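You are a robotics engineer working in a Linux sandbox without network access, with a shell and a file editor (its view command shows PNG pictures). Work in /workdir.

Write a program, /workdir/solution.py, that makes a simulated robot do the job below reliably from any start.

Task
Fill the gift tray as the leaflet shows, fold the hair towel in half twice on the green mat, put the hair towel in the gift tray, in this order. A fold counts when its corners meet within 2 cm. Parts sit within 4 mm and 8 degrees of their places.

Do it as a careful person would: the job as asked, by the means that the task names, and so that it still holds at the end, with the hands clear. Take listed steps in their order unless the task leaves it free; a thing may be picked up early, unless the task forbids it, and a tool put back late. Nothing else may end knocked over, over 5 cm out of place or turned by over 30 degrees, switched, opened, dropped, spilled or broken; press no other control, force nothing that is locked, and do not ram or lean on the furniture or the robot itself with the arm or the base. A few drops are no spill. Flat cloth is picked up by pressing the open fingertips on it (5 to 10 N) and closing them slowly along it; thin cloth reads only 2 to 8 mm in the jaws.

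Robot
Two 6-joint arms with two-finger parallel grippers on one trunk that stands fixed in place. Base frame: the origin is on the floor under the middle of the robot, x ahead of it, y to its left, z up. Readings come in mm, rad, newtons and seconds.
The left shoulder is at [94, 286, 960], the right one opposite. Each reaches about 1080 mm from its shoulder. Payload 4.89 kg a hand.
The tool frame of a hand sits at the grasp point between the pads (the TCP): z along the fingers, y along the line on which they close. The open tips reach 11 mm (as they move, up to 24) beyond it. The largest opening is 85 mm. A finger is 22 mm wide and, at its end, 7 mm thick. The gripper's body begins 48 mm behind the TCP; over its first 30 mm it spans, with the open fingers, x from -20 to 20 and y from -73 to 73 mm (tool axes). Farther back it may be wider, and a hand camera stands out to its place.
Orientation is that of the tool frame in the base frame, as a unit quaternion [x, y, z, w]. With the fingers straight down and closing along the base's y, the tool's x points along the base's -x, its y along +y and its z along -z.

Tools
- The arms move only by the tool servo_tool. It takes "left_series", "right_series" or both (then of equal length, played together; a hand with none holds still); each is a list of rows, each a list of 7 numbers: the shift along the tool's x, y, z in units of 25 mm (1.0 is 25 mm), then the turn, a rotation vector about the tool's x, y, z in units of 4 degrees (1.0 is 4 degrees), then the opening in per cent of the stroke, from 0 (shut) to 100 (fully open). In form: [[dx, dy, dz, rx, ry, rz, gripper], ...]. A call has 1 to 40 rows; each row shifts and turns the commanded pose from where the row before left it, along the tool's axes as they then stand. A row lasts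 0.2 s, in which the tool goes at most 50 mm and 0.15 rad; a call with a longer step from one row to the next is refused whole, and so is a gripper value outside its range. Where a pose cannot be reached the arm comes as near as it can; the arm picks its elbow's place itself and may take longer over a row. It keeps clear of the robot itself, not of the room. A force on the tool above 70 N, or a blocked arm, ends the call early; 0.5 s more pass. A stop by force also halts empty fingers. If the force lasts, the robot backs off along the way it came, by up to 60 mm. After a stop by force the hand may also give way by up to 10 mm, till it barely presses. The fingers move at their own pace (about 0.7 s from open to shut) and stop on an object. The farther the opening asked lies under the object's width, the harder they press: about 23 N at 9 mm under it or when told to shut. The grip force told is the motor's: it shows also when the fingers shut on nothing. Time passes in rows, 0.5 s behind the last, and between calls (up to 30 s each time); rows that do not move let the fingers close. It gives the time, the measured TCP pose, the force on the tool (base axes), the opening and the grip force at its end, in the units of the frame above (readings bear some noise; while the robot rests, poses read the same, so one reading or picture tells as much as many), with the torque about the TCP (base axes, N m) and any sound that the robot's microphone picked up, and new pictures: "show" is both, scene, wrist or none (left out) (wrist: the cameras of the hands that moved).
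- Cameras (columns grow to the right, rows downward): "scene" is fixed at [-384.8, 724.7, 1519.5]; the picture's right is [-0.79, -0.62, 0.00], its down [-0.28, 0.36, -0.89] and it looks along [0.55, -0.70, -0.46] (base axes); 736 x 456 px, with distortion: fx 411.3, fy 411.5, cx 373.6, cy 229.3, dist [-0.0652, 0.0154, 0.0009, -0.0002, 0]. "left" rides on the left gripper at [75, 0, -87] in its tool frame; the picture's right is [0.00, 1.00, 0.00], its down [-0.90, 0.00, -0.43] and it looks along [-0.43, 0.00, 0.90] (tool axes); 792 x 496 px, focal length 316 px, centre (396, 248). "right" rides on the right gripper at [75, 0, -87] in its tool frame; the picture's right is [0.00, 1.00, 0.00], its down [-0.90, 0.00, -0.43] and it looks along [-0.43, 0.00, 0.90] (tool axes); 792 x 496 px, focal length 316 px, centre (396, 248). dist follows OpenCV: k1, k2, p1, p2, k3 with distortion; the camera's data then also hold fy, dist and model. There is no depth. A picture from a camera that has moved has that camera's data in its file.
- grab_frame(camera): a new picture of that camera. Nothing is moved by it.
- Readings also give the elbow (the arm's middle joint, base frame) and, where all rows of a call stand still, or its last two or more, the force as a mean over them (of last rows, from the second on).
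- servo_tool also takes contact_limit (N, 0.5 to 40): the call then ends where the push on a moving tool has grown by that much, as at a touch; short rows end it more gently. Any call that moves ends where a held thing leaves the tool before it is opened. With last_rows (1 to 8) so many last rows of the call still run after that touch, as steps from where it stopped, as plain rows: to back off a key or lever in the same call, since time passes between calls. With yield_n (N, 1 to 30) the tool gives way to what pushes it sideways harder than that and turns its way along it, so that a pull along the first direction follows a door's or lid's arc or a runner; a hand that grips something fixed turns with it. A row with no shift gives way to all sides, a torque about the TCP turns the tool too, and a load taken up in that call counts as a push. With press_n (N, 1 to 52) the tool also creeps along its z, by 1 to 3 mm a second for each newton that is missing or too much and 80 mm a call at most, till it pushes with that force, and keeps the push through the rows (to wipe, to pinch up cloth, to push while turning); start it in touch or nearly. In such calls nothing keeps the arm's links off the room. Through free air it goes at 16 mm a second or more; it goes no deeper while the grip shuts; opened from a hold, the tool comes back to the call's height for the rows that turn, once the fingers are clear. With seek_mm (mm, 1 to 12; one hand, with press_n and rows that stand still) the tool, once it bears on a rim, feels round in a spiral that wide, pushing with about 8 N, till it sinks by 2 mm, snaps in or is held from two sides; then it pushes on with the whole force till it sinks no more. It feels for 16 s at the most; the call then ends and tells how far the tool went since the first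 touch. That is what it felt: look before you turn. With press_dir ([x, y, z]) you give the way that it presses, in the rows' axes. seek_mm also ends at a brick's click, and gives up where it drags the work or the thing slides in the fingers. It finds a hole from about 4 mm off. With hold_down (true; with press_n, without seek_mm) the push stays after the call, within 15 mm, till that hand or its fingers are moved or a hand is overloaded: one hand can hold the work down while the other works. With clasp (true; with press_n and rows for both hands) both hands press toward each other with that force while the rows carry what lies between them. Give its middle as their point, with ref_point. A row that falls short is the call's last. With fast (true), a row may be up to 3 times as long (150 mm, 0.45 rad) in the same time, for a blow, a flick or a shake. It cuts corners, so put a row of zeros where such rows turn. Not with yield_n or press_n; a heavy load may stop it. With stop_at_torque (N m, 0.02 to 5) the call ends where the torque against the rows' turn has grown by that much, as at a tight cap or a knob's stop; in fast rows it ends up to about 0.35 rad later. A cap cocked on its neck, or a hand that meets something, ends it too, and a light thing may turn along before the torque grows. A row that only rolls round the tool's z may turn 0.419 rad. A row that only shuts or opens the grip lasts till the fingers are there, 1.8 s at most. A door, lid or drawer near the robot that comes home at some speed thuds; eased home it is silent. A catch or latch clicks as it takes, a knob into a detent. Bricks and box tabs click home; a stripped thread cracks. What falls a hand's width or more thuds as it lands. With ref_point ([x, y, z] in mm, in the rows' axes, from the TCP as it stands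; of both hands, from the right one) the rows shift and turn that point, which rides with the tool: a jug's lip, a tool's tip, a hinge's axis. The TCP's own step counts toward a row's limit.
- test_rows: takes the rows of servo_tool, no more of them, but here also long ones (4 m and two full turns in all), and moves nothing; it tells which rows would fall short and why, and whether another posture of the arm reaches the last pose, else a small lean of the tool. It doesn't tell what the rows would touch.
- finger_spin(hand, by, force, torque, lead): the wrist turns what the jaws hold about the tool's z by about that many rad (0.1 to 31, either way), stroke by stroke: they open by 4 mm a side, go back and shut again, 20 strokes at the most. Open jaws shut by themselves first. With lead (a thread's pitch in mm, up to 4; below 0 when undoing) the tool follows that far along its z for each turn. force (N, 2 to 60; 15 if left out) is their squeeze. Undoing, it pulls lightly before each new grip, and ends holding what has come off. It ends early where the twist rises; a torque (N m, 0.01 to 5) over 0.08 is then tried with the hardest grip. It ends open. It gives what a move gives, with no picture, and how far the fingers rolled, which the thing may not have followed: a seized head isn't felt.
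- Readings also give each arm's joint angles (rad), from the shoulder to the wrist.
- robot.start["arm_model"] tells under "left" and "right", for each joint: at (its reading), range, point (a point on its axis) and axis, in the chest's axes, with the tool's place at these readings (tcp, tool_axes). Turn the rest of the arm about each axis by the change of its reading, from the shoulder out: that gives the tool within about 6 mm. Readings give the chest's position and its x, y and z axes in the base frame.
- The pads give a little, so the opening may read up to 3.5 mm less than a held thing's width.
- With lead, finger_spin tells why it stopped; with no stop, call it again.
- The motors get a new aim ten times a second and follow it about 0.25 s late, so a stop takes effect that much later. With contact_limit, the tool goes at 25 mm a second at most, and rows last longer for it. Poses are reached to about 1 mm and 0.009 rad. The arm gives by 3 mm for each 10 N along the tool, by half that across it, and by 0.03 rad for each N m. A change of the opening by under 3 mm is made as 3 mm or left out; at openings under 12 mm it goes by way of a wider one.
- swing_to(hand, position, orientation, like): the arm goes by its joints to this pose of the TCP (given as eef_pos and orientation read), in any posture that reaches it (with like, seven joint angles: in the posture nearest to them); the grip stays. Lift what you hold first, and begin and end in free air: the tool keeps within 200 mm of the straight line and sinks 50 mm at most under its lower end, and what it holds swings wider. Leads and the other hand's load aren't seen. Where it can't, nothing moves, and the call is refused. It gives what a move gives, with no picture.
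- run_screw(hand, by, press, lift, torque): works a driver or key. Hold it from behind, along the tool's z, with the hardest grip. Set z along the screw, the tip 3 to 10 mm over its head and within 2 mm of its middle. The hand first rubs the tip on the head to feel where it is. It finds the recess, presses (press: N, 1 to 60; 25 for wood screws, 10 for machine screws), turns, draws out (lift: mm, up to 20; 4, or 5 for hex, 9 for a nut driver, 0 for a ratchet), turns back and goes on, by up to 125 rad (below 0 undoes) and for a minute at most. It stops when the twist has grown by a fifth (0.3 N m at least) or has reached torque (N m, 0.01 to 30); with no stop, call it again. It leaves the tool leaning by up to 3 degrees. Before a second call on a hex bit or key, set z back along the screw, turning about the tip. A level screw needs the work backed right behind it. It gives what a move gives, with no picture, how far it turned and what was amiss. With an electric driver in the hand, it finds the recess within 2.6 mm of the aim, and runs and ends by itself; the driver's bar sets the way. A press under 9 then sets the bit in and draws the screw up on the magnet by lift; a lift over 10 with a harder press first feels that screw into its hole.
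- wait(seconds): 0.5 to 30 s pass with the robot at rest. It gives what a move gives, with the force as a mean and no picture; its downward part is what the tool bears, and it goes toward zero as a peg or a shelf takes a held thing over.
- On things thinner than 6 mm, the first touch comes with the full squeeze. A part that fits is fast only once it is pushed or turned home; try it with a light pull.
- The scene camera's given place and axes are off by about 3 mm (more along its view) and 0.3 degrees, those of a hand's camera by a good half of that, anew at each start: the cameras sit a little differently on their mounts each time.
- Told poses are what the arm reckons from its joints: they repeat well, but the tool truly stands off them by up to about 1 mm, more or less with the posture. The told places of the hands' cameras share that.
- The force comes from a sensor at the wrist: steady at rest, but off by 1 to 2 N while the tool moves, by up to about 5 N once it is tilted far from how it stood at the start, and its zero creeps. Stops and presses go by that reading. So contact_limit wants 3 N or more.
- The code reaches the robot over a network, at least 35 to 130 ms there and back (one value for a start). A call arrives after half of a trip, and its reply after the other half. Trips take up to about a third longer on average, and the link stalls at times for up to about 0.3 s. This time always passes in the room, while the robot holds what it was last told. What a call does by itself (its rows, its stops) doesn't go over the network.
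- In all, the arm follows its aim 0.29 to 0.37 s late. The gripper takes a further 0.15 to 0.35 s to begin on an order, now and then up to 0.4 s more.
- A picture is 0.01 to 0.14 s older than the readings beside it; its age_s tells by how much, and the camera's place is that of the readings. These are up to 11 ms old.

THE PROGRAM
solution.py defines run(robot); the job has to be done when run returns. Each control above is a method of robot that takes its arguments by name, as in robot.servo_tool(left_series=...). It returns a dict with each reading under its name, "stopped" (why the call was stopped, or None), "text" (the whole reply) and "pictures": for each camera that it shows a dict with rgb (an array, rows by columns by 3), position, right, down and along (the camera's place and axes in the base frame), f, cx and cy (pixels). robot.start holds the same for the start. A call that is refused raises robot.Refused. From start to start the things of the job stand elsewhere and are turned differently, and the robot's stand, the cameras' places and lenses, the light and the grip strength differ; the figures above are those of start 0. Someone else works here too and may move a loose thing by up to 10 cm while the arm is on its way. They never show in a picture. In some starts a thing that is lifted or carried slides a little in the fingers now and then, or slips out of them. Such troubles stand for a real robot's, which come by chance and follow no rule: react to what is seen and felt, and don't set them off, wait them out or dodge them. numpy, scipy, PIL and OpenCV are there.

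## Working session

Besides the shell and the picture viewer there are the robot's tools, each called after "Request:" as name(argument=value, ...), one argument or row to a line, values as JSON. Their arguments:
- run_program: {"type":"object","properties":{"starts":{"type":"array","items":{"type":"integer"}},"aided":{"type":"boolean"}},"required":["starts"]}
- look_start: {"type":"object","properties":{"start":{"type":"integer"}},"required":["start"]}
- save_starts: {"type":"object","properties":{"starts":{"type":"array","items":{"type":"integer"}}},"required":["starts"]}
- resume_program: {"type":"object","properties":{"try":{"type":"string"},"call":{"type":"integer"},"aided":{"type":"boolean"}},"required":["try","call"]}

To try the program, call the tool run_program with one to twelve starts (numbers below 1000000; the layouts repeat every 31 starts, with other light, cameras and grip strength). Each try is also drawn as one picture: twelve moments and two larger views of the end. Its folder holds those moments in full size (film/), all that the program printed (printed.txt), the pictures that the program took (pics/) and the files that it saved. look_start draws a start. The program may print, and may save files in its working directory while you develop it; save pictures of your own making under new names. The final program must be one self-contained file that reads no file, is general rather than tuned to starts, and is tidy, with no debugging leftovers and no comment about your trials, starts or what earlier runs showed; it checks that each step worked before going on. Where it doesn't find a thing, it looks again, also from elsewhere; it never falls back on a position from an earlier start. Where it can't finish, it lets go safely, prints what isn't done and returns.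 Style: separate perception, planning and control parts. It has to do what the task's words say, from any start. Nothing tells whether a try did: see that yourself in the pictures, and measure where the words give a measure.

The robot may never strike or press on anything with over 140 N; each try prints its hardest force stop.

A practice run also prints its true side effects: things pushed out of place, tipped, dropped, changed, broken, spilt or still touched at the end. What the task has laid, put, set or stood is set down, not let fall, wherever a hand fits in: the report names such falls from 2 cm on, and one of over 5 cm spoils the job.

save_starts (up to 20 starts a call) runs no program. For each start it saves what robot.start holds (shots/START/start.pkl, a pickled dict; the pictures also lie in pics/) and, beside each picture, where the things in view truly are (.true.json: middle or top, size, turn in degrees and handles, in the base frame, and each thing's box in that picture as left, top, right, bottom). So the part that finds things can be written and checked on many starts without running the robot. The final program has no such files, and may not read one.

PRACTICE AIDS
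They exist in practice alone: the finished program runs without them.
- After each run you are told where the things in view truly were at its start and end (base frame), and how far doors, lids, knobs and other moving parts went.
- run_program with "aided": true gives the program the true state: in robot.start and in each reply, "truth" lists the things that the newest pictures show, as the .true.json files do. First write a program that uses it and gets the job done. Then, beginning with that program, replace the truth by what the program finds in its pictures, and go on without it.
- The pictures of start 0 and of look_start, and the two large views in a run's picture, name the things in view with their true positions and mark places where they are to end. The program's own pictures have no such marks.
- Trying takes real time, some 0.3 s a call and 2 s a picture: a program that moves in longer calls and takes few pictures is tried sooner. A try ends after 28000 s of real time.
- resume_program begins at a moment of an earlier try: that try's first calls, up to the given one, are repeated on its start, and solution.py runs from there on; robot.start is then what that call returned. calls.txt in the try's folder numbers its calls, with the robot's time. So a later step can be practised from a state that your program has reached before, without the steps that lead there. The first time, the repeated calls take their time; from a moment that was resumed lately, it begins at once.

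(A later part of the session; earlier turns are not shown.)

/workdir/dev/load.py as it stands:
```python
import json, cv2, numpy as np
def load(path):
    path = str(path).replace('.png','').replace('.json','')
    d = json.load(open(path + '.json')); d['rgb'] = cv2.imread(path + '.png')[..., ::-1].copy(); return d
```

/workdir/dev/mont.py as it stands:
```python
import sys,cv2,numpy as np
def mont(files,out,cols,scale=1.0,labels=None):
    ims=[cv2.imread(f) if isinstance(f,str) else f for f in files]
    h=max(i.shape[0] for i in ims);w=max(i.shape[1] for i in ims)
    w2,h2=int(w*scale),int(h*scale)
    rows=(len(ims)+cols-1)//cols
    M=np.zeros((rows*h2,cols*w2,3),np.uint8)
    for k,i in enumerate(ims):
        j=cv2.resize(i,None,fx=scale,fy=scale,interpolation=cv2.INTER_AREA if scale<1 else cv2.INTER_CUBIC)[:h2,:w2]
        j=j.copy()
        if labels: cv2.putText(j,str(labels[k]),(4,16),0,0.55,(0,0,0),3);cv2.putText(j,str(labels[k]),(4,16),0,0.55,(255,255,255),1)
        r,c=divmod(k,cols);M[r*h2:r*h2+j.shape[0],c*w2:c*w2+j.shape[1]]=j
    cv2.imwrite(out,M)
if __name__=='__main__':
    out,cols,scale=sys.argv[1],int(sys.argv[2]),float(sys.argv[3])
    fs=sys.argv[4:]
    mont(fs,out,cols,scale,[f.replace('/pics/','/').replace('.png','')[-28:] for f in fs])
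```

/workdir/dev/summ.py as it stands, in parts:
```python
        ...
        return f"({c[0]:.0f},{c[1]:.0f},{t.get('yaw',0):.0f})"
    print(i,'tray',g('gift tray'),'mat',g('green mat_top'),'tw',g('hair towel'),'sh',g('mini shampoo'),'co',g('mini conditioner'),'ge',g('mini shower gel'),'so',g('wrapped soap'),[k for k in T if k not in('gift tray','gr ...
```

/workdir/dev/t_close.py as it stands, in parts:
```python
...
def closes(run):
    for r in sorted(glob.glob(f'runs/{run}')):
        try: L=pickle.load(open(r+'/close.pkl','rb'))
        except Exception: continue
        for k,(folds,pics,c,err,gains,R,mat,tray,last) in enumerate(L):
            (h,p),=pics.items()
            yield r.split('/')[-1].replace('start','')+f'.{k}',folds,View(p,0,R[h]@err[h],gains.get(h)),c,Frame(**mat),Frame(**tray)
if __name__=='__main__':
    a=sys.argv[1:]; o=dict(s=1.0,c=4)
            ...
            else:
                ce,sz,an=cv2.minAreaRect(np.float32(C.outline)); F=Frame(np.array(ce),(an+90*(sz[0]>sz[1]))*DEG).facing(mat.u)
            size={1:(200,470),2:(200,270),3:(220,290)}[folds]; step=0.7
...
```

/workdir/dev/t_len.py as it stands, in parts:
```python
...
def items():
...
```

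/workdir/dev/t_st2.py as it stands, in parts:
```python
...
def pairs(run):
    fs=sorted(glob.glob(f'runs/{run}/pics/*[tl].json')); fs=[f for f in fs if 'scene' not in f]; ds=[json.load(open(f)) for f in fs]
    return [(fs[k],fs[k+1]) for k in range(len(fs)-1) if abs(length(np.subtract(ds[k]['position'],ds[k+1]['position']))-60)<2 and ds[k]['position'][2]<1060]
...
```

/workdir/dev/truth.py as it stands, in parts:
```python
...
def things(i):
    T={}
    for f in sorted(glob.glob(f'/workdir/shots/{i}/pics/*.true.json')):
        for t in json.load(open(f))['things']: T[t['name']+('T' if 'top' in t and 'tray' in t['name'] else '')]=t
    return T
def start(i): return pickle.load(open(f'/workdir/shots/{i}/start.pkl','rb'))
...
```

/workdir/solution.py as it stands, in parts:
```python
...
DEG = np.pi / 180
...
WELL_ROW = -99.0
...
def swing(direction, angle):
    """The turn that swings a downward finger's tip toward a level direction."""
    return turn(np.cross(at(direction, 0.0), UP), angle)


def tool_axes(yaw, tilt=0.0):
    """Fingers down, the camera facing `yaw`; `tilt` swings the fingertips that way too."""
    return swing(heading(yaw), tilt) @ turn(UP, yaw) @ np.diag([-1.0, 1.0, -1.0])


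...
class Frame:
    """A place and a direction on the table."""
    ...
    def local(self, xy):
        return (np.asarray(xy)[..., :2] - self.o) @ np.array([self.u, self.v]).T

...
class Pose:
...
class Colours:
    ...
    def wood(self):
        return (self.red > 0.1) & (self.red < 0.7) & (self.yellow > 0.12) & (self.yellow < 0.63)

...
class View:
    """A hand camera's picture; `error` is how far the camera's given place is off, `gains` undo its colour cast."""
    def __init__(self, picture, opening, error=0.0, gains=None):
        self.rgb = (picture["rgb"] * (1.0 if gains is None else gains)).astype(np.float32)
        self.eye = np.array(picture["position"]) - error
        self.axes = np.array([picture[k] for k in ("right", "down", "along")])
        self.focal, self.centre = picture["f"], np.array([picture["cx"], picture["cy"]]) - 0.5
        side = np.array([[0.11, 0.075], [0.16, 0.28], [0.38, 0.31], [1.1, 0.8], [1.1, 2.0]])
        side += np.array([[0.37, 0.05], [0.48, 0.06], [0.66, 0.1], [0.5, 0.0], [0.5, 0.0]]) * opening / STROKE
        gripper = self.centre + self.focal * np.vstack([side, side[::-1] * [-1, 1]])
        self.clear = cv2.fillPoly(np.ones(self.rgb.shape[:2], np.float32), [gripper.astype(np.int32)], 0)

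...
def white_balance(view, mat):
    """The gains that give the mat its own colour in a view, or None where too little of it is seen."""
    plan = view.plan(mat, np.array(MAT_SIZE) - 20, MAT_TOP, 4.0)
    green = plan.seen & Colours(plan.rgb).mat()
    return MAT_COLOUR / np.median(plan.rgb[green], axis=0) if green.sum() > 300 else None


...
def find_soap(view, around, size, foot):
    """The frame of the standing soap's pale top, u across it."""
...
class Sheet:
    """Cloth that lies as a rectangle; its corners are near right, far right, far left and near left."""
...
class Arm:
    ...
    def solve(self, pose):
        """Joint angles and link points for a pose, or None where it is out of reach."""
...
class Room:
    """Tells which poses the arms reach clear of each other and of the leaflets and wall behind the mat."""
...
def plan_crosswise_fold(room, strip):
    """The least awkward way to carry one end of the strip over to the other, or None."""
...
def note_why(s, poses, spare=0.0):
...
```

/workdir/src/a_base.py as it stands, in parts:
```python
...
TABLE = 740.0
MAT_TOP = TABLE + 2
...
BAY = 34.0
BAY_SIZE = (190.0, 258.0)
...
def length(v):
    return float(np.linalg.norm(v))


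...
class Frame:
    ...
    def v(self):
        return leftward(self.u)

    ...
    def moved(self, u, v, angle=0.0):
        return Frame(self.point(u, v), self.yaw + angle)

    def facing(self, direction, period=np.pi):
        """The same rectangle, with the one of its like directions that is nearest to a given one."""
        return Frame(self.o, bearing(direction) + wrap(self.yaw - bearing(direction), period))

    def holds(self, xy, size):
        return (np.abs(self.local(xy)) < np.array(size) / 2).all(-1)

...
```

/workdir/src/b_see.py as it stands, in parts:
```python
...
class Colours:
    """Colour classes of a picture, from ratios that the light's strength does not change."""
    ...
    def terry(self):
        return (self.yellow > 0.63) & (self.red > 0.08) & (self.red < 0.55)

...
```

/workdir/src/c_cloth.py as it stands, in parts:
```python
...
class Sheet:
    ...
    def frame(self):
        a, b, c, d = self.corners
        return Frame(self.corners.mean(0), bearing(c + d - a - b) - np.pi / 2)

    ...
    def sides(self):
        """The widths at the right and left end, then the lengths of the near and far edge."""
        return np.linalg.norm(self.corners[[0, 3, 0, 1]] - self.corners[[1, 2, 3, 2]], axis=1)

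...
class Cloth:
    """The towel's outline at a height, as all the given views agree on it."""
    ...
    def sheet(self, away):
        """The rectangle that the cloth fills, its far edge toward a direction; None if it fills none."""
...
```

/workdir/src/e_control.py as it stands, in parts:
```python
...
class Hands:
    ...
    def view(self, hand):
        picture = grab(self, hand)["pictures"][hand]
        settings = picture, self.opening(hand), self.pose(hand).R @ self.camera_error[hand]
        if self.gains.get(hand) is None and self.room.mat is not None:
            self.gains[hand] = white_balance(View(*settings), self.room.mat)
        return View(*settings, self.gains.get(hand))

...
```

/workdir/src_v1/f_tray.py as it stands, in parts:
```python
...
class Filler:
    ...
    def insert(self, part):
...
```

View /workdir/view/a.png

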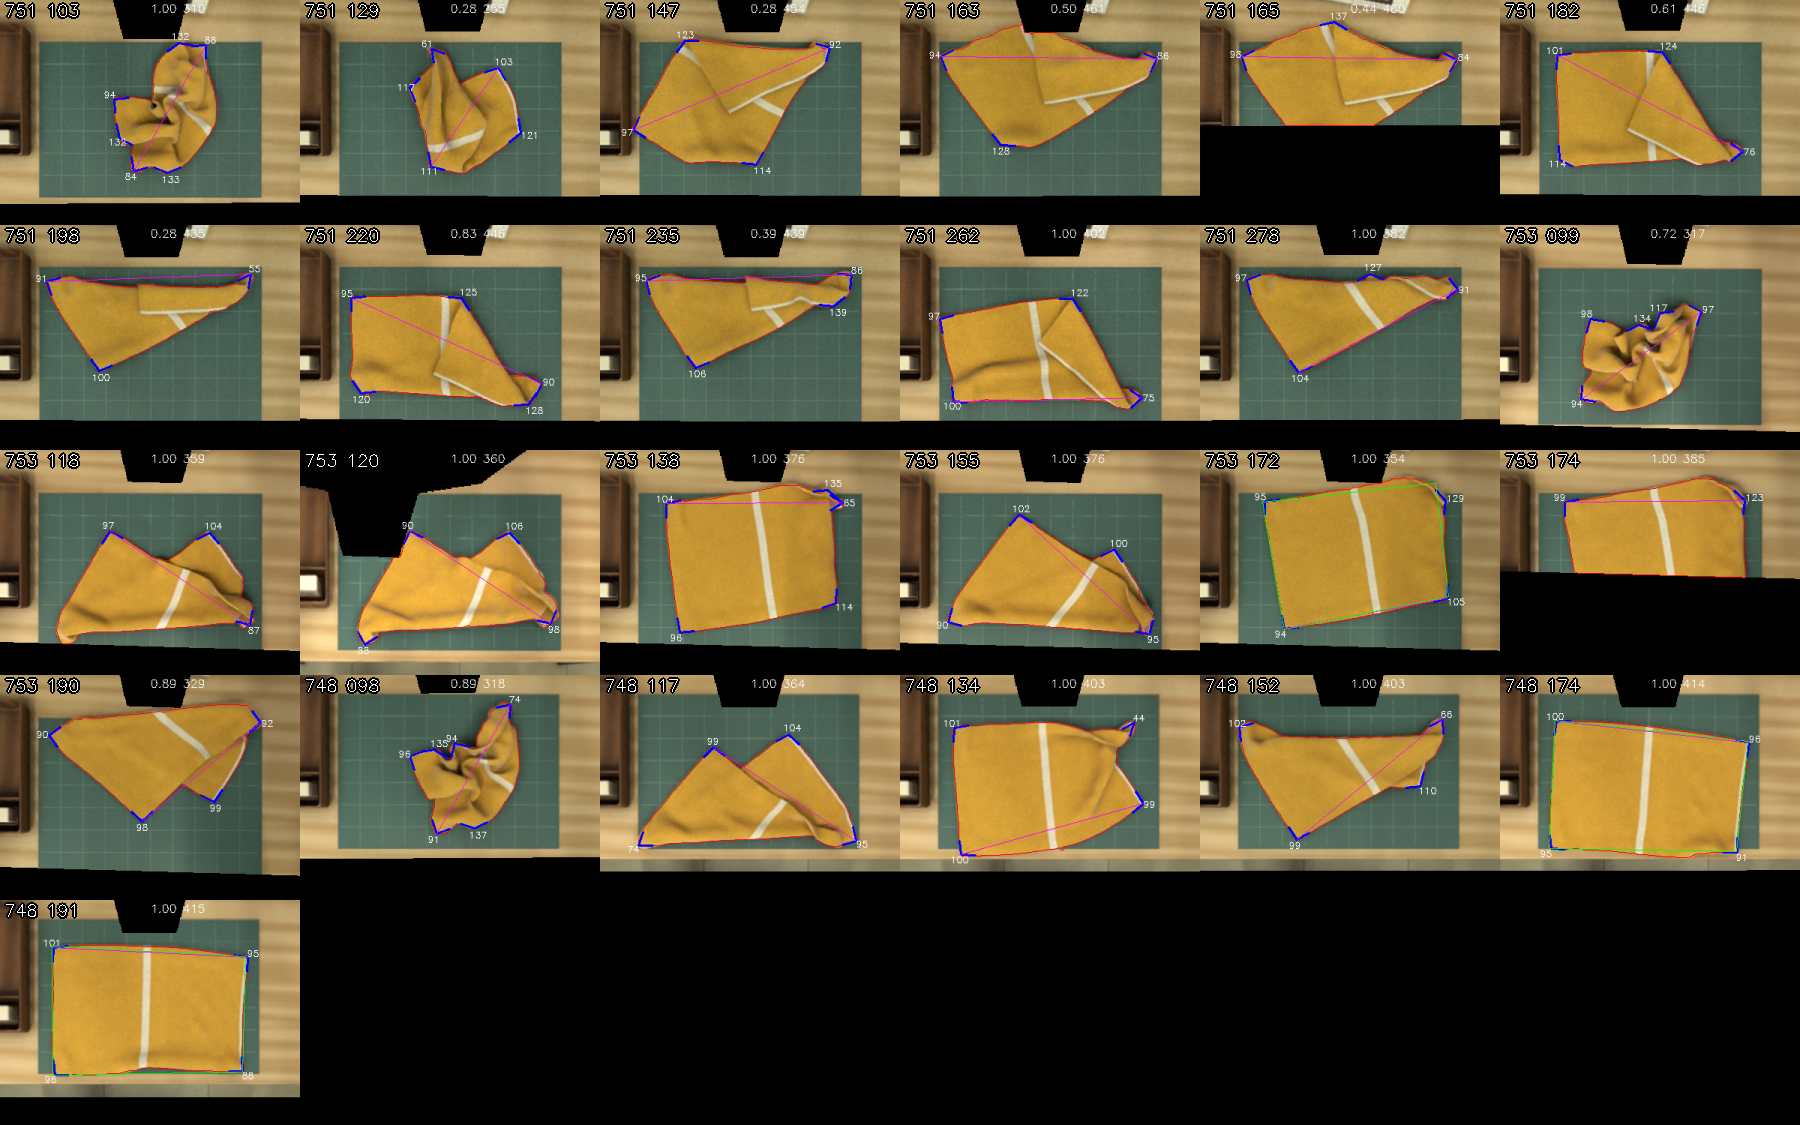

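```bash
cd /workdir
cat > /tmp/t.py <<'E'
import sys,pickle; sys.path.insert(0,'dev')
exec(open('solution.py').read()); note=lambda *a,**k:None
st=pickle.load(open('shots/17/start.pkl','rb')); room=Room(st)
for z in (770,800,850,900):
  print(z,[max(x for x in range(700,1200,4) if room.arms['left'].solve(Pose(np.array([x,208.,z]),swing([1,0],r*DEG)@tool_axes(np.pi/2))) and room.arms['left'].solve(Pose(np.array([x,208.,z]),swing([1,0],r*DEG)@tool_axes(np.pi/2)))[0][2]>.33) for r in (0,10,20,30,40)])
print(room.arms['left'].base)
for r,k in (('761',0),('761',1),('747',0)):
  folds,pics,c,err,gains,R,mat,tray,last=pickle.load(open(f'runs/050_start{r}/close.pkl','rb'))[k]
  room.mat,room.tray,room.filled=Frame(**mat),Frame(**tray),True
  print(r,room.mat,room.mat.local(c).round().tolist(),c.round().tolist())
E
python3 /tmp/t.py; rm -f view/a.png; python3 dev/t_close.py -c 3 -s 0.8 1 '050*761' '050*747'
```

```text
770 [948, 988, 1024, 1056, 1076]
800 [944, 988, 1024, 1056, 1080]
850 [936, 980, 1020, 1056, 1080]
900 [928, 972, 1016, 1048, 1080]
[ 59.9 420.1 960. ]
761 Frame(o=array([847.5,  72.5]), yaw=np.float64(1.5707963267948966)) [[162.0, -176.0], [168.0, -188.0], [168.0, 228.0], [165.0, 238.0]] [[1024.0, 235.0, 746.0], [1035.0, 240.0, 756.0], [620.0, 241.0, 751.0], [609.0, 238.0, 746.0]]
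761 Frame(o=array([847.5,  72.5]), yaw=np.float64(1.5707963267948966)) [[156.0, -190.0], [168.0, -168.0], [152.0, 246.0], [168.0, 226.0]] [[1037.0, 228.0, 748.0], [1016.0, 241.0, 746.0], [602.0, 225.0, 748.0], [622.0, 240.0, 747.0]]
747 Frame(o=array([852.5, 172.5]), yaw=np.float64(1.5707963267948966)) [[164.0, -170.0], [172.0, -178.0], [168.0, 236.0], [163.0, 244.0]] [[1023.0, 336.0, 745.0], [1030.0, 345.0, 751.0], [616.0, 341.0, 754.0], [609.0, 336.0, 757.0]]
```

View /workdir/view/a.png

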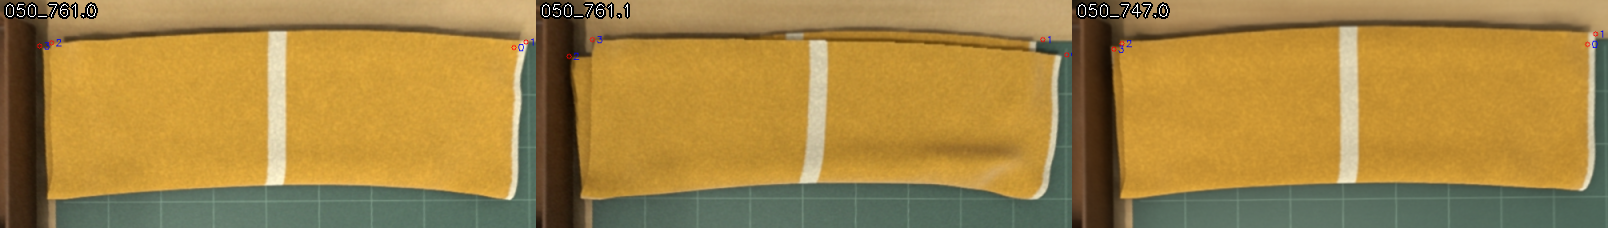

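```bash
cd /workdir && cat > /tmp/t.py <<'E'
import sys,pickle; sys.path.insert(0,'dev')
exec(open('solution.py').read()); note=lambda *a,**k:None
st=pickle.load(open('shots/17/start.pkl','rb')); room=Room(st)
folds,pics,c,err,gains,R,mat,tray,last=pickle.load(open(f'runs/050_start761/close.pkl','rb'))[1]
room.mat,room.tray,room.filled=Frame(**mat),Frame(**tray),True
print(last.round(), room.tray)
W=[]; _al=Room.allows
def al(s,p,spare=0.):
    ok=_al(s,p,spare)
    if not ok: W.append(note_why(s,p,spare))
    return ok
Room.allows=al
_hf=Room.has_footing
def hf(s,g):
    ok=_hf(s,g)
    if not ok: W.append('footing')
    return ok
Room.has_footing=hf
print(plan_crosswise_fold(room,Sheet(last))); print(collections.Counter(W).most_common(8))
E
python3 /tmp/t.py; grep -n "grab\|servo" runs/050_start761/calls.txt | sed -n '128,142p' | tr '\n' ';'
```

```text
[[1029.  102.]
 [1037.  244.]
 [ 605.  243.]
 [ 609.  102.]] Frame(o=array([464.48469643, 130.29865209]), yaw=np.float64(1.5725416560468908))
None
[('l[643, 214, 759] obstacle seg1 by 29', 32), ('r[1037, 210, 795] reach', 10), ('r[1033, 210, 797] reach', 10), ('r[1029, 210, 798] reach', 10), ('r[1026, 210, 798] reach', 10), ('r[1037, 205, 797] reach', 10), ('r[1033, 205, 799] reach', 10), ('r[1029, 205, 800] reach', 10)]
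128:128 288.6 s servo_tool;129:129 291.5 s servo_tool;130:130 295.8 s servo_tool;131:131 297.5 s servo_tool;132:132 299.0 s servo_tool;133:133 302.7 s servo_tool;134:134 302.8 s grab_frame;135:135 315.1 s servo_tool;136:136 316.8 s servo_tool;137:137 318.5 s servo_tool;138:138 327.2 s servo_tool;139:139 336.1 s servo_tool;140:140 343.2 s servo_tool;141:141 346.5 s servo_tool;142:142 348.0 s servo_tool;
```

```bash
cd /workdir && cat >> /tmp/t.py <<'E'
print(collections.Counter(w for w in W if w[0]!='r').most_common(30))
for s in (3,17,18,24):
    import json; from glob import glob
    sys.path.insert(0,'dev'); from truth import things
    T=things(s); print(s,{k:(v.get('top') or v.get('centre'),v.get('size'),v.get('yaw')) for k,v in T.items() if 'leaflet' in k or 'mat' in k})
E
python3 /tmp/t.py | tail -5
```

```text
[('l[643, 214, 759] obstacle seg1 by 29', 32), ('l[1037, 210, 795] reach', 8), ('l[1033, 210, 797] reach', 8), ('l[1037, 210, 898] reach', 8), ('l[1026, 210, 798] obstacle seg1 by 10', 8), ('l[1037, 205, 797] reach', 8), ('l[1033, 205, 799] reach', 8), ('l[1037, 205, 840] reach', 8), ('l[1037, 202, 798] reach', 8), ('l[932, 205, 820] reach', 8), ('l[1033, 202, 800] reach', 8), ('l[1030, 202, 800] reach', 8), ('l[1037, 199, 798] reach', 8), ('l[918, 202, 841] reach', 8), ('l[1034, 199, 800] reach', 8), ('l[1030, 199, 800] reach', 8), ('l[1027, 199, 800] reach', 8)]
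3 {'gift leaflet': ([732.0, 515.0, 873.0], [420.0, 193.0, 265.0], 11.0)}
17 {'green mat': ([855.0, 75.0, 742.0], [480.0, 336.0], 0.0), 'gift leaflet': ([760.0, 409.0, 873.0], [420.0, 193.0, 265.0], -4.0)}
18 {'green mat': ([855.0, 75.0, 742.0], [480.0, 336.0], 0.0), 'gift leaflet': ([796.0, 433.0, 873.0], [420.0, 193.0, 265.0], -10.0)}
24 {'green mat': ([855.0, 75.0, 742.0], [480.0, 336.0], 0.0), 'gift leaflet': ([675.0, 425.0, 873.0], [420.0, 193.0, 265.0], 5.0)}
```

```bash
cd /workdir && cat > dev/t_edge.py <<'E'
import sys; sys.path.insert(0,'dev')
from t_close import *
def profile(view, frame, size, z):
    """dark-line strength for each distance along frame.v, lines running along frame.u"""
    best = 0
    for slant in np.arange(-12, 13, 2) * DEG:
        plan = view.plan(frame.moved(0, 0, slant), size, z, 0.5)
        level = np.log(plan.rgb[..., 1] + 4)
        lines = ndimage.gaussian_filter(level, (3, 4)) - ndimage.gaussian_filter(level, (3, 0.8))
        best = np.maximum(best, np.percentile(lines * plan.seen, 35, axis=0))
    return best
def items(runs):
  for run in runs:
    for name,folds,v,c,mat,tray in closes(run):
        if folds<2: continue
        z=MAT_TOP+20+3*(folds==3)
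        C=Cloth([v],mat,z-8,lambda xy:np.ones(xy.shape[:-1],bool) if folds==2 else tray.moved(BAY,0).holds(xy,BAY_SIZE))
        if not C.found: continue
        ce,sz,an=cv2.minAreaRect(np.float32(C.outline)); F=Frame(np.array(ce),(an+90*(sz[0]>sz[1]))*DEG).facing(mat.u); K=F.moved(min(sz)/2,-max(sz)/2)
        yield name,folds,v,c,K,z,sz
if __name__=='__main__':
  for name,folds,v,c,K,z,sz in items(sys.argv[1:]):
    q=K.local(c[np.argsort(c[:,2])]); S=max(length(a-b) for a in q for b in q)
    pe=profile(v,K.moved(-45,60),(50,120),z); ps=profile(v,K.moved(-30,55,np.pi/2),(50,60),z)
    pk=lambda p:[(round(k*.5),round(100*p[k],1)) for k in range(len(p)) if p[k]>0.012 and p[k]==p[max(k-6,0):k+7].max()]
    print(name,folds,f'S{S:.0f} top',q[3].round().astype(int).tolist(),'end',str(pk(pe)).replace('np.float32','').replace(' ',''),'side',str(pk(ps)).replace('np.float32','').replace(' ',''))
E
python3 dev/t_edge.py '039*' '048*' '049*' '050*' | sed 's/(\([0-9.]*\))/\1/g'
```

```text
039_620.1 2 S37 top [-6, 7] end [(4,17.3)] side [(6,18.5)]
039_620.2 3 S41 top [-5, 11] end [(5,18.5)] side [(4,36.4)]
039_621.1 2 S38 top [-6, 7] end [(5,18.1)] side [(8,21.2)]
039_621.2 2 S38 top [-5, 6] end [(5,18.3)] side [(6,19.0)]
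039_621.3 2 S38 top [-5, 6] end [(5,18.0)] side [(6,20.4)]
039_621.4 2 S38 top [-5, 6] end [(5,18.1)] side [(6,22.1)]
039_623.1 2 S39 top [-12, 8] end [(10,18.0)] side [(8,27.1)]
039_623.2 2 S39 top [-13, 7] end [(10,17.6)] side [(2,10.6),(8,30.8)]
039_623.3 2 S39 top [-15, 5] end [(8,16.8)] side [(2,16.0),(10,29.3)]
039_623.4 2 S39 top [-15, 5] end [(8,17.5)] side [(2,12.4),(10,28.9)]
039_625.1 2 S13 top [-11, 24] end [(6,14.3),(18,7.0)] side [(6,22.5)]
039_625.2 3 S15 top [-7, 18] end [(2,19.8),(15,8.8)] side [(4,70.1)]
039_632.1 2 S39 top [-9, 12] end [(8,19.4)] side [(0,11.9),(8,20.9)]
039_632.2 3 S41 top [-7, 8] end [(0,36.6),(6,4.1)] side [(2,12.0),(7,20.9)]
039_634.1 2 S105 top [-24, 104] end [(3,14.4),(50,13.6),(100,8.6)] side [(3,10.3),(13,1.6)]
039_634.2 3 S49 top [-15, 7] end [(0,23.9)] side [(2,24.4),(12,23.5)]
039_640.1 2 S32 top [-10, 18] end [(4,15.6),(15,4.8)] side [(4,12.5),(9,10.1)]
039_640.2 3 S31 top [-10, 12] end [(2,16.7),(11,5.2)] side [(2,23.0),(8,20.8)]
039_644.1 2 S33 top [-5, 14] end [(4,14.7),(10,5.0)] side [(8,20.6)]
039_644.2 3 S31 top [-6, 9] end [(4,17.7)] side [(4,39.0)]
039_648.1 2 S33 top [-7, 14] end [(6,12.6),(12,2.5)] side [(4,12.6),(8,8.4)]
039_648.2 3 S30 top [-7, 9] end [(2,21.1),(7,4.8)] side [(4,18.8)]
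048_745.1 2 S32 top [-11, 34] end [(3,22.6),(12,5.4),(22,6.2),(31,8.0)] side [(2,12.4)]
048_745.2 3 S36 top [-11, 35] end [(2,32.7),(9,5.8),(23,7.3),(34,9.4)] side [(2,22.5),(8,11.3)]
049_745.0 2 S17 top [-7, 16] end [(2,15.6),(12,7.3)] side [(2,18.2)]
050_744.1 2 S16 top [-9, 20] end [(7,20.8),(16,7.2)] side [(4,12.7),(8,15.6)]
050_744.2 3 S18 top [-9, 19] end [(2,32.4),(10,4.1),(16,8.3)] side [(3,26.6)]
050_747.1 2 S16 top [-8, 17] end [(4,17.0),(12,7.1)] side [(8,17.3)]
050_748.1 2 S12 top [-8, 15] end [(6,13.8),(13,4.3)] side [(4,13.8),(10,15.1)]
050_748.2 3 S21 top [-4, 21] end [(2,31.8),(12,7.1),(18,8.4)] side [(3,30.5)]
050_749.1 2 S14 top [-6, 16] end [(4,16.6),(12,5.4)] side [(4,21.7)]
050_749.2 3 S19 top [-6, 21] end [(1,34.7),(8,12.4),(16,6.6)] side [(6,31.9)]
050_753.1 2 S15 top [-11, 21] end [(2,20.7),(12,6.6)] side [(2,21.5),(8,23.2)]
050_753.2 3 S14 top [-4, 18] end [(2,22.6),(13,8.9)] side [(1,36.2),(6,15.1)]
050_756.1 2 S14 top [-9, 15] end [(2,14.2),(12,5.4)] side [(2,23.6),(8,19.7)]
050_756.2 3 S19 top [-7, 18] end [(2,30.0),(10,9.5),(16,8.9)] side [(3,85.4),(8,11.7)]
050_758.1 2 S9 top [-8, 12] end [(4,12.6),(8,3.7)] side [(6,18.4)]
050_764.1 2 S19 top [-17, 18] end [(8,16.2),(16,6.1)] side [(2,17.8),(8,7.5),(15,19.3)]
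050_764.2 3 S19 top [-17, 14] end [(2,25.8),(10,9.1)] side [(2,31.3),(9,9.1),(14,21.2)]
```

```bash
cd /workdir && cat > /tmp/t.py <<'E'
import sys; sys.path.insert(0,'dev')
from t_edge import *
def white(view,K,L,z):
    plan=view.plan(K.moved(-60,L-15),(70,70),z,0.4); C=Colours(plan.rgb); terry=plan.seen&C.terry(); red=np.median(np.append(plan.rgb[terry,0],255))
    beside=(ndimage.distance_transform_edt(~terry)*plan.step<18)&(C.red>-0.1)&plan.seen
    return np.median((np.clip((plan.rgb[...,2]/red-0.7)/0.15,0,1)*beside).sum(1))*plan.step
for name,folds,v,c,K,z,sz in items(['039*','048*','049*','050*']):
    if folds==2 and name[-1] in '01':
        q=K.local(c[np.argsort(c[:,2])]); print(name,(q-q[0])[1:].round().astype(int).tolist(),np.round(sorted(sz)),'white',round(white(v,K,max(sz),z),1), 'cam', K.local(v.eye).round(), round(v.eye[2]-TABLE))
for run in ('039*','048*','050*'):
  for name,folds,v,c,mat,tray in closes(run):
    if folds==1:
        C=Cloth([v],mat,MAT_TOP+8,lambda xy:~tray.holds(xy,(278,278))); S=C.sheet(mat.u)
        if S:
            q=S.frame.local(c); q=q[np.argsort(c[:,2]+100*(q[:,1]>0))]; print(name,'R',(q[1]-q[0]).round().astype(int).tolist(),'L',(q[3]-q[2]).round().astype(int).tolist(),C.dbg,S.sides.round().astype(int).tolist())
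E
python3 /tmp/t.py
```

```text
039_620.1 [[-29, -23], [-4, -18], [-7, -23]] [147. 218.] white 14.0 cam [-73. 109.] 250
039_621.1 [[-32, -20], [-4, -15], [-8, -16]] [147. 217.] white 12.6 cam [-74. 106.] 248
039_623.1 [[2, 14], [3, -25], [0, -23]] [145. 225.] white 15.8 cam [-75. 113.] 249
039_625.1 [[-1, -10], [-1, -11], [-4, 2]] [150. 228.] white 5.9 cam [-71. 116.] 249
039_632.1 [[-33, -21], [-9, -12], [-12, -15]] [147. 220.] white 11.3 cam [-73. 112.] 249
039_634.1 [[-38, -27], [-14, -23], [-26, 77]] [150. 214.] white 9.7 cam [-116.  108.] 248
039_640.1 [[9, -9], [-2, -32], [-1, -16]] [147. 226.] white 7.4 cam [-117.  111.] 249
039_644.1 [[9, -32], [4, -10], [10, -20]] [147. 220.] white 12.7 cam [-72. 106.] 248
039_648.1 [[1, -33], [8, -9], [1, -19]] [143. 222.] white 10.9 cam [-116.  109.] 249
048_745.1 [[7, -12], [3, 10], [0, 20]] [147. 227.] white 0.0 cam [-69. 113.] 248
049_745.0 [[7, -11], [4, -17], [3, -5]] [143. 223.] white 6.2 cam [-73. 107.] 250
050_744.1 [[8, -7], [0, -4], [-1, 6]] [149. 217.] white 2.1 cam [-72. 109.] 250
050_747.1 [[10, -7], [-1, -5], [1, 6]] [147. 216.] white 5.2 cam [-75. 106.] 250
050_748.1 [[7, -8], [1, -7], [0, 2]] [148. 215.] white 2.1 cam [-76. 107.] 250
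050_749.1 [[8, -4], [4, -4], [8, 9]] [147. 214.] white 2.5 cam [-71. 110.] 249
050_753.1 [[6, -4], [4, -13], [0, 2]] [148. 220.] white 3.3 cam [-69. 109.] 248
050_756.1 [[9, -8], [5, -8], [1, 3]] [148. 219.] white 3.5 cam [-66. 110.] 250
050_758.1 [[8, -5], [0, -4], [3, 3]] [147. 214.] white 2.3 cam [-114.  107.] 251
050_764.1 [[12, -5], [1, -5], [-5, 5]] [153. 218.] white 1.8 cam [-69. 111.] 250
039_620.0 R [-29, -23] L [3, -19] (12, 14) [144, 140, 419, 421]
039_621.0 R [-31, -22] L [5, -16] (13, 14) [142, 138, 416, 415]
039_623.0 R [2, 14] L [4, -16] (7, 15) [137, 137, 412, 426]
039_625.0 R [-3, -9] L [2, -13] (9, 17) [135, 137, 421, 428]
039_632.0 R [-34, -20] L [3, -18] (10, 15) [147, 138, 417, 416]
039_634.0 R [-40, -26] L [4, -22] (8, 15) [148, 139, 424, 415]
039_637.0 R [3, -11] L [3, -10] (8, 13) [141, 139, 419, 428]
039_638.0 R [11, -1] L [5, -1] (6, 20) [137, 140, 404, 405]
039_640.0 R [9, -11] L [2, -8] (5, 14) [142, 136, 418, 424]
039_644.0 R [3, -10] L [2, -9] (5, 8) [139, 138, 416, 422]
039_648.0 R [9, -9] L [1, -7] (3, 9) [140, 137, 420, 421]
048_745.0 R [7, -11] L [6, -9] (8, 11) [143, 140, 418, 427]
050_744.0 R [8, -8] L [4, -7] (5, 13) [142, 139, 413, 423]
050_747.0 R [9, -7] L [-5, 7] (7, 11) [141, 140, 420, 427]
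050_748.0 R [7, -8] L [4, -6] (4, 11) [141, 138, 418, 417]
050_749.0 R [6, -5] L [-1, -4] (4, 12) [143, 137, 420, 418]
050_753.0 R [7, -2] L [6, -4] (3, 12) [145, 141, 422, 422]
050_756.0 R [8, -9] L [5, -10] (5, 14) [143, 139, 417, 425]
050_758.0 R [8, -6] L [2, -7] (5, 15) [141, 138, 413, 421]
050_761.0 R [5, -11] L [3, -11] (5, 13) [141, 140, 417, 427]
050_761.1 R [-13, -21] L [-15, 20] (13, 16) [138, 140, 417, 422]
050_764.0 R [12, -6] L [4, -7] (4, 15) [140, 137, 414, 419]
050_772.0 R [8, -7] L [4, -8] (6, 10) [142, 138, 419, 420]
```

```bash
cd /workdir
ls runs/050_start772/pics/*.png | sed 's/.*\///' | head -50 | tr '\n' ' '; rm -f view/a.png; python3 dev/mont.py view/a.png 2 0.8 $(ls runs/050_start772/pics/*left.png | sed -n '2p;3p;20p;21p')
```

```text
000_left.png 000_right.png 000_scene.png 002_left.png 003_right.png 006_left.png 009_left.png 012_left.png 014_left.png 016_left.png 018_left.png 031_left.png 033_left.png 035_left.png 038_left.png 049_left.png 052_left.png 054_left.png 056_left.png 067_left.png 070_left.png 072_left.png 075_left.png 078_left.png 080_left.png 083_left.png 085_left.png 088_left.png 090_left.png 093_left.png 095_left.png 097_left.png 100_left.png 102_left.png 104_left.png 107_left.png 109_left.png 120_left.png 122_left.png 125_left.png 127_left.png 129_left.png 132_left.png 134_left.png 136_left.png 139_left.png 141_left.png 143_left.png 145_left.png 148_left.png 
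```

View /workdir/view/a.png

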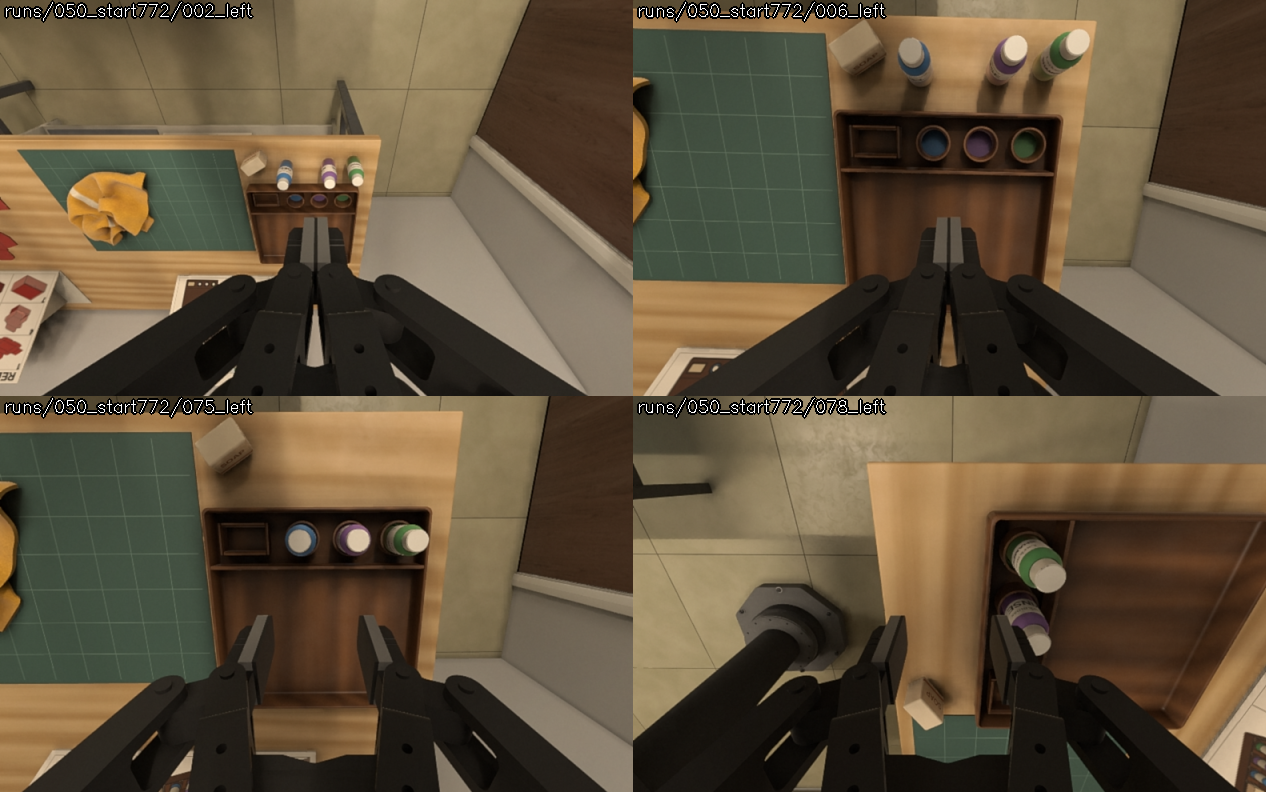

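```bash
cd /workdir && cat > dev/t_soap2.py <<'E'
import sys,glob; sys.path.insert(0,'dev')
exec(open('solution.py').read()); note=lambda *a,**k:None
from load import load; from truth import things
def matof(s):
    m=things(s%31).get('green mat') or dict(top=[855,175],yaw=0); return Frame(np.array(m['top'][:2],float),m['yaw']*DEG+np.pi/2)
def stock_views():
  for r in sorted(glob.glob('runs/04[4-8]*')+glob.glob('runs/05*')):
    s=int(r.split('start')[1]); M=matof(s); T=things(s%31).get('wrapped soap'); P=[load(f) for f in sorted(glob.glob(r+'/pics/*[tl].json'))[:8]]
    P=[p for p in P if abs(p['position'][2]-TABLE-340)<4]
    if not P or not T: continue
    g=white_balance(View(P[0],0),M); yield r[5:].replace('start',''),View(P[0],0,0,g),M,np.array(T['centre'][:2]),T['yaw']*DEG
if __name__=='__main__':
  for name,v,M,xy,yaw in stock_views():
    top=v.plan(Frame(xy,yaw),(12,12),TABLE+40,1.5); c=Colours(np.median(top.rgb,axis=(0,1)))
    P=v.plan(M.moved(-135,400),(90,280),TABLE,3); W=Colours(P.rgb); w=P.seen&W.wood()&(W.level>70)
    A=v.plan(M.moved(55+WELL_ROW,390),(360,560),TABLE+40,1.5); f=find_soap(v,M.moved(55+WELL_ROW,390),(360,560),TABLE)
    print(name,'soap %.2f %.2f %.0f'%(c.red,c.yellow,c.level),'wood r+y',np.percentile((W.red+W.yellow)[w],[2,50]).round(2),round(np.median(W.level[w])),'top',round(np.percentile(A.rgb[...,1][A.seen],99.5)),'err',f and round(length(f.o-xy)))
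E
python3 dev/t_soap2.py
```

```text
044_700 soap 0.07 0.19 222 wood r+y [0.33 0.52] 137 top 233 err 2
044_701 soap 0.05 0.19 208 wood r+y [0.37 0.5 ] 138 top 210 err 3
044_702 soap 0.05 0.19 207 wood r+y [0.38 0.5 ] 125 top 211 err 3
044_703 soap 0.04 0.18 196 wood r+y [0.36 0.55] 118 top 193 err 6
044_704 soap 0.05 0.19 213 wood r+y [0.38 0.5 ] 142 top 217 err 4
044_705 soap 0.06 0.19 211 wood r+y [0.37 0.5 ] 129 top 208 err 0
045_706 soap 0.05 0.19 199 wood r+y [0.38 0.51] 127 top 222 err 3
045_707 soap 0.05 0.19 214 wood r+y [0.36 0.49] 145 top 236 err 2
046_706 soap 0.05 0.19 199 wood r+y [0.37 0.51] 127 top 222 err 3
047_708 soap 0.07 0.19 224 wood r+y [0.36 0.56] 125 top 221 err 5
047_709 soap 0.06 0.19 188 wood r+y [0.35 0.51] 127 top 196 err 3
047_710 soap 0.06 0.21 172 wood r+y [0.35 0.5 ] 133 top 235 err 2
047_711 soap 0.07 0.19 191 wood r+y [0.37 0.52] 112 top 196 err 2
047_713 soap 0.06 0.20 182 wood r+y [0.38 0.52] 113 top 198 err 2
047_714 soap 0.07 0.20 197 wood r+y [0.37 0.53] 125 top 194 err 3
047_716 soap 0.08 0.19 232 wood r+y [0.33 0.52] 142 top 250 err 3
047_733 soap 0.07 0.19 226 wood r+y [0.36 0.52] 126 top 229 err 2
048_745 soap 0.06 0.18 188 wood r+y [0.37 0.5 ] 120 top 186 err 2
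050_744 soap 0.08 0.20 174 wood r+y [0.34 0.53] 112 top 196 err 2
050_747 soap 0.08 0.19 234 wood r+y [0.33 0.52] 149 top 257 err 2
050_748 soap 0.06 0.19 202 wood r+y [0.37 0.51] 125 top 213 err 4
050_749 soap 0.06 0.18 157 wood r+y [0.37 0.51] 100 top 168 err 30
050_751 soap -0.06 0.17 208 wood r+y [0.4  0.53] 135 top 204 err 2
050_752 soap 0.06 0.20 218 wood r+y [0.36 0.5 ] 127 top 218 err 1
050_753 soap 0.07 0.18 239 wood r+y [0.34 0.51] 146 top 239 err 3
050_756 soap 0.07 0.18 206 wood r+y [0.36 0.5 ] 138 top 206 err 1
050_758 soap 0.08 0.20 194 wood r+y [0.35 0.57] 122 top 196 err 3
050_761 soap 0.06 0.19 235 wood r+y [0.34 0.55] 134 top 233 err None
050_764 soap 0.00 0.00 4 wood r+y [0.37 0.47] 104 top 186 err None
050_772 soap 0.07 0.22 158 wood r+y [0.34 0.51] 148 top 241 err 272
```

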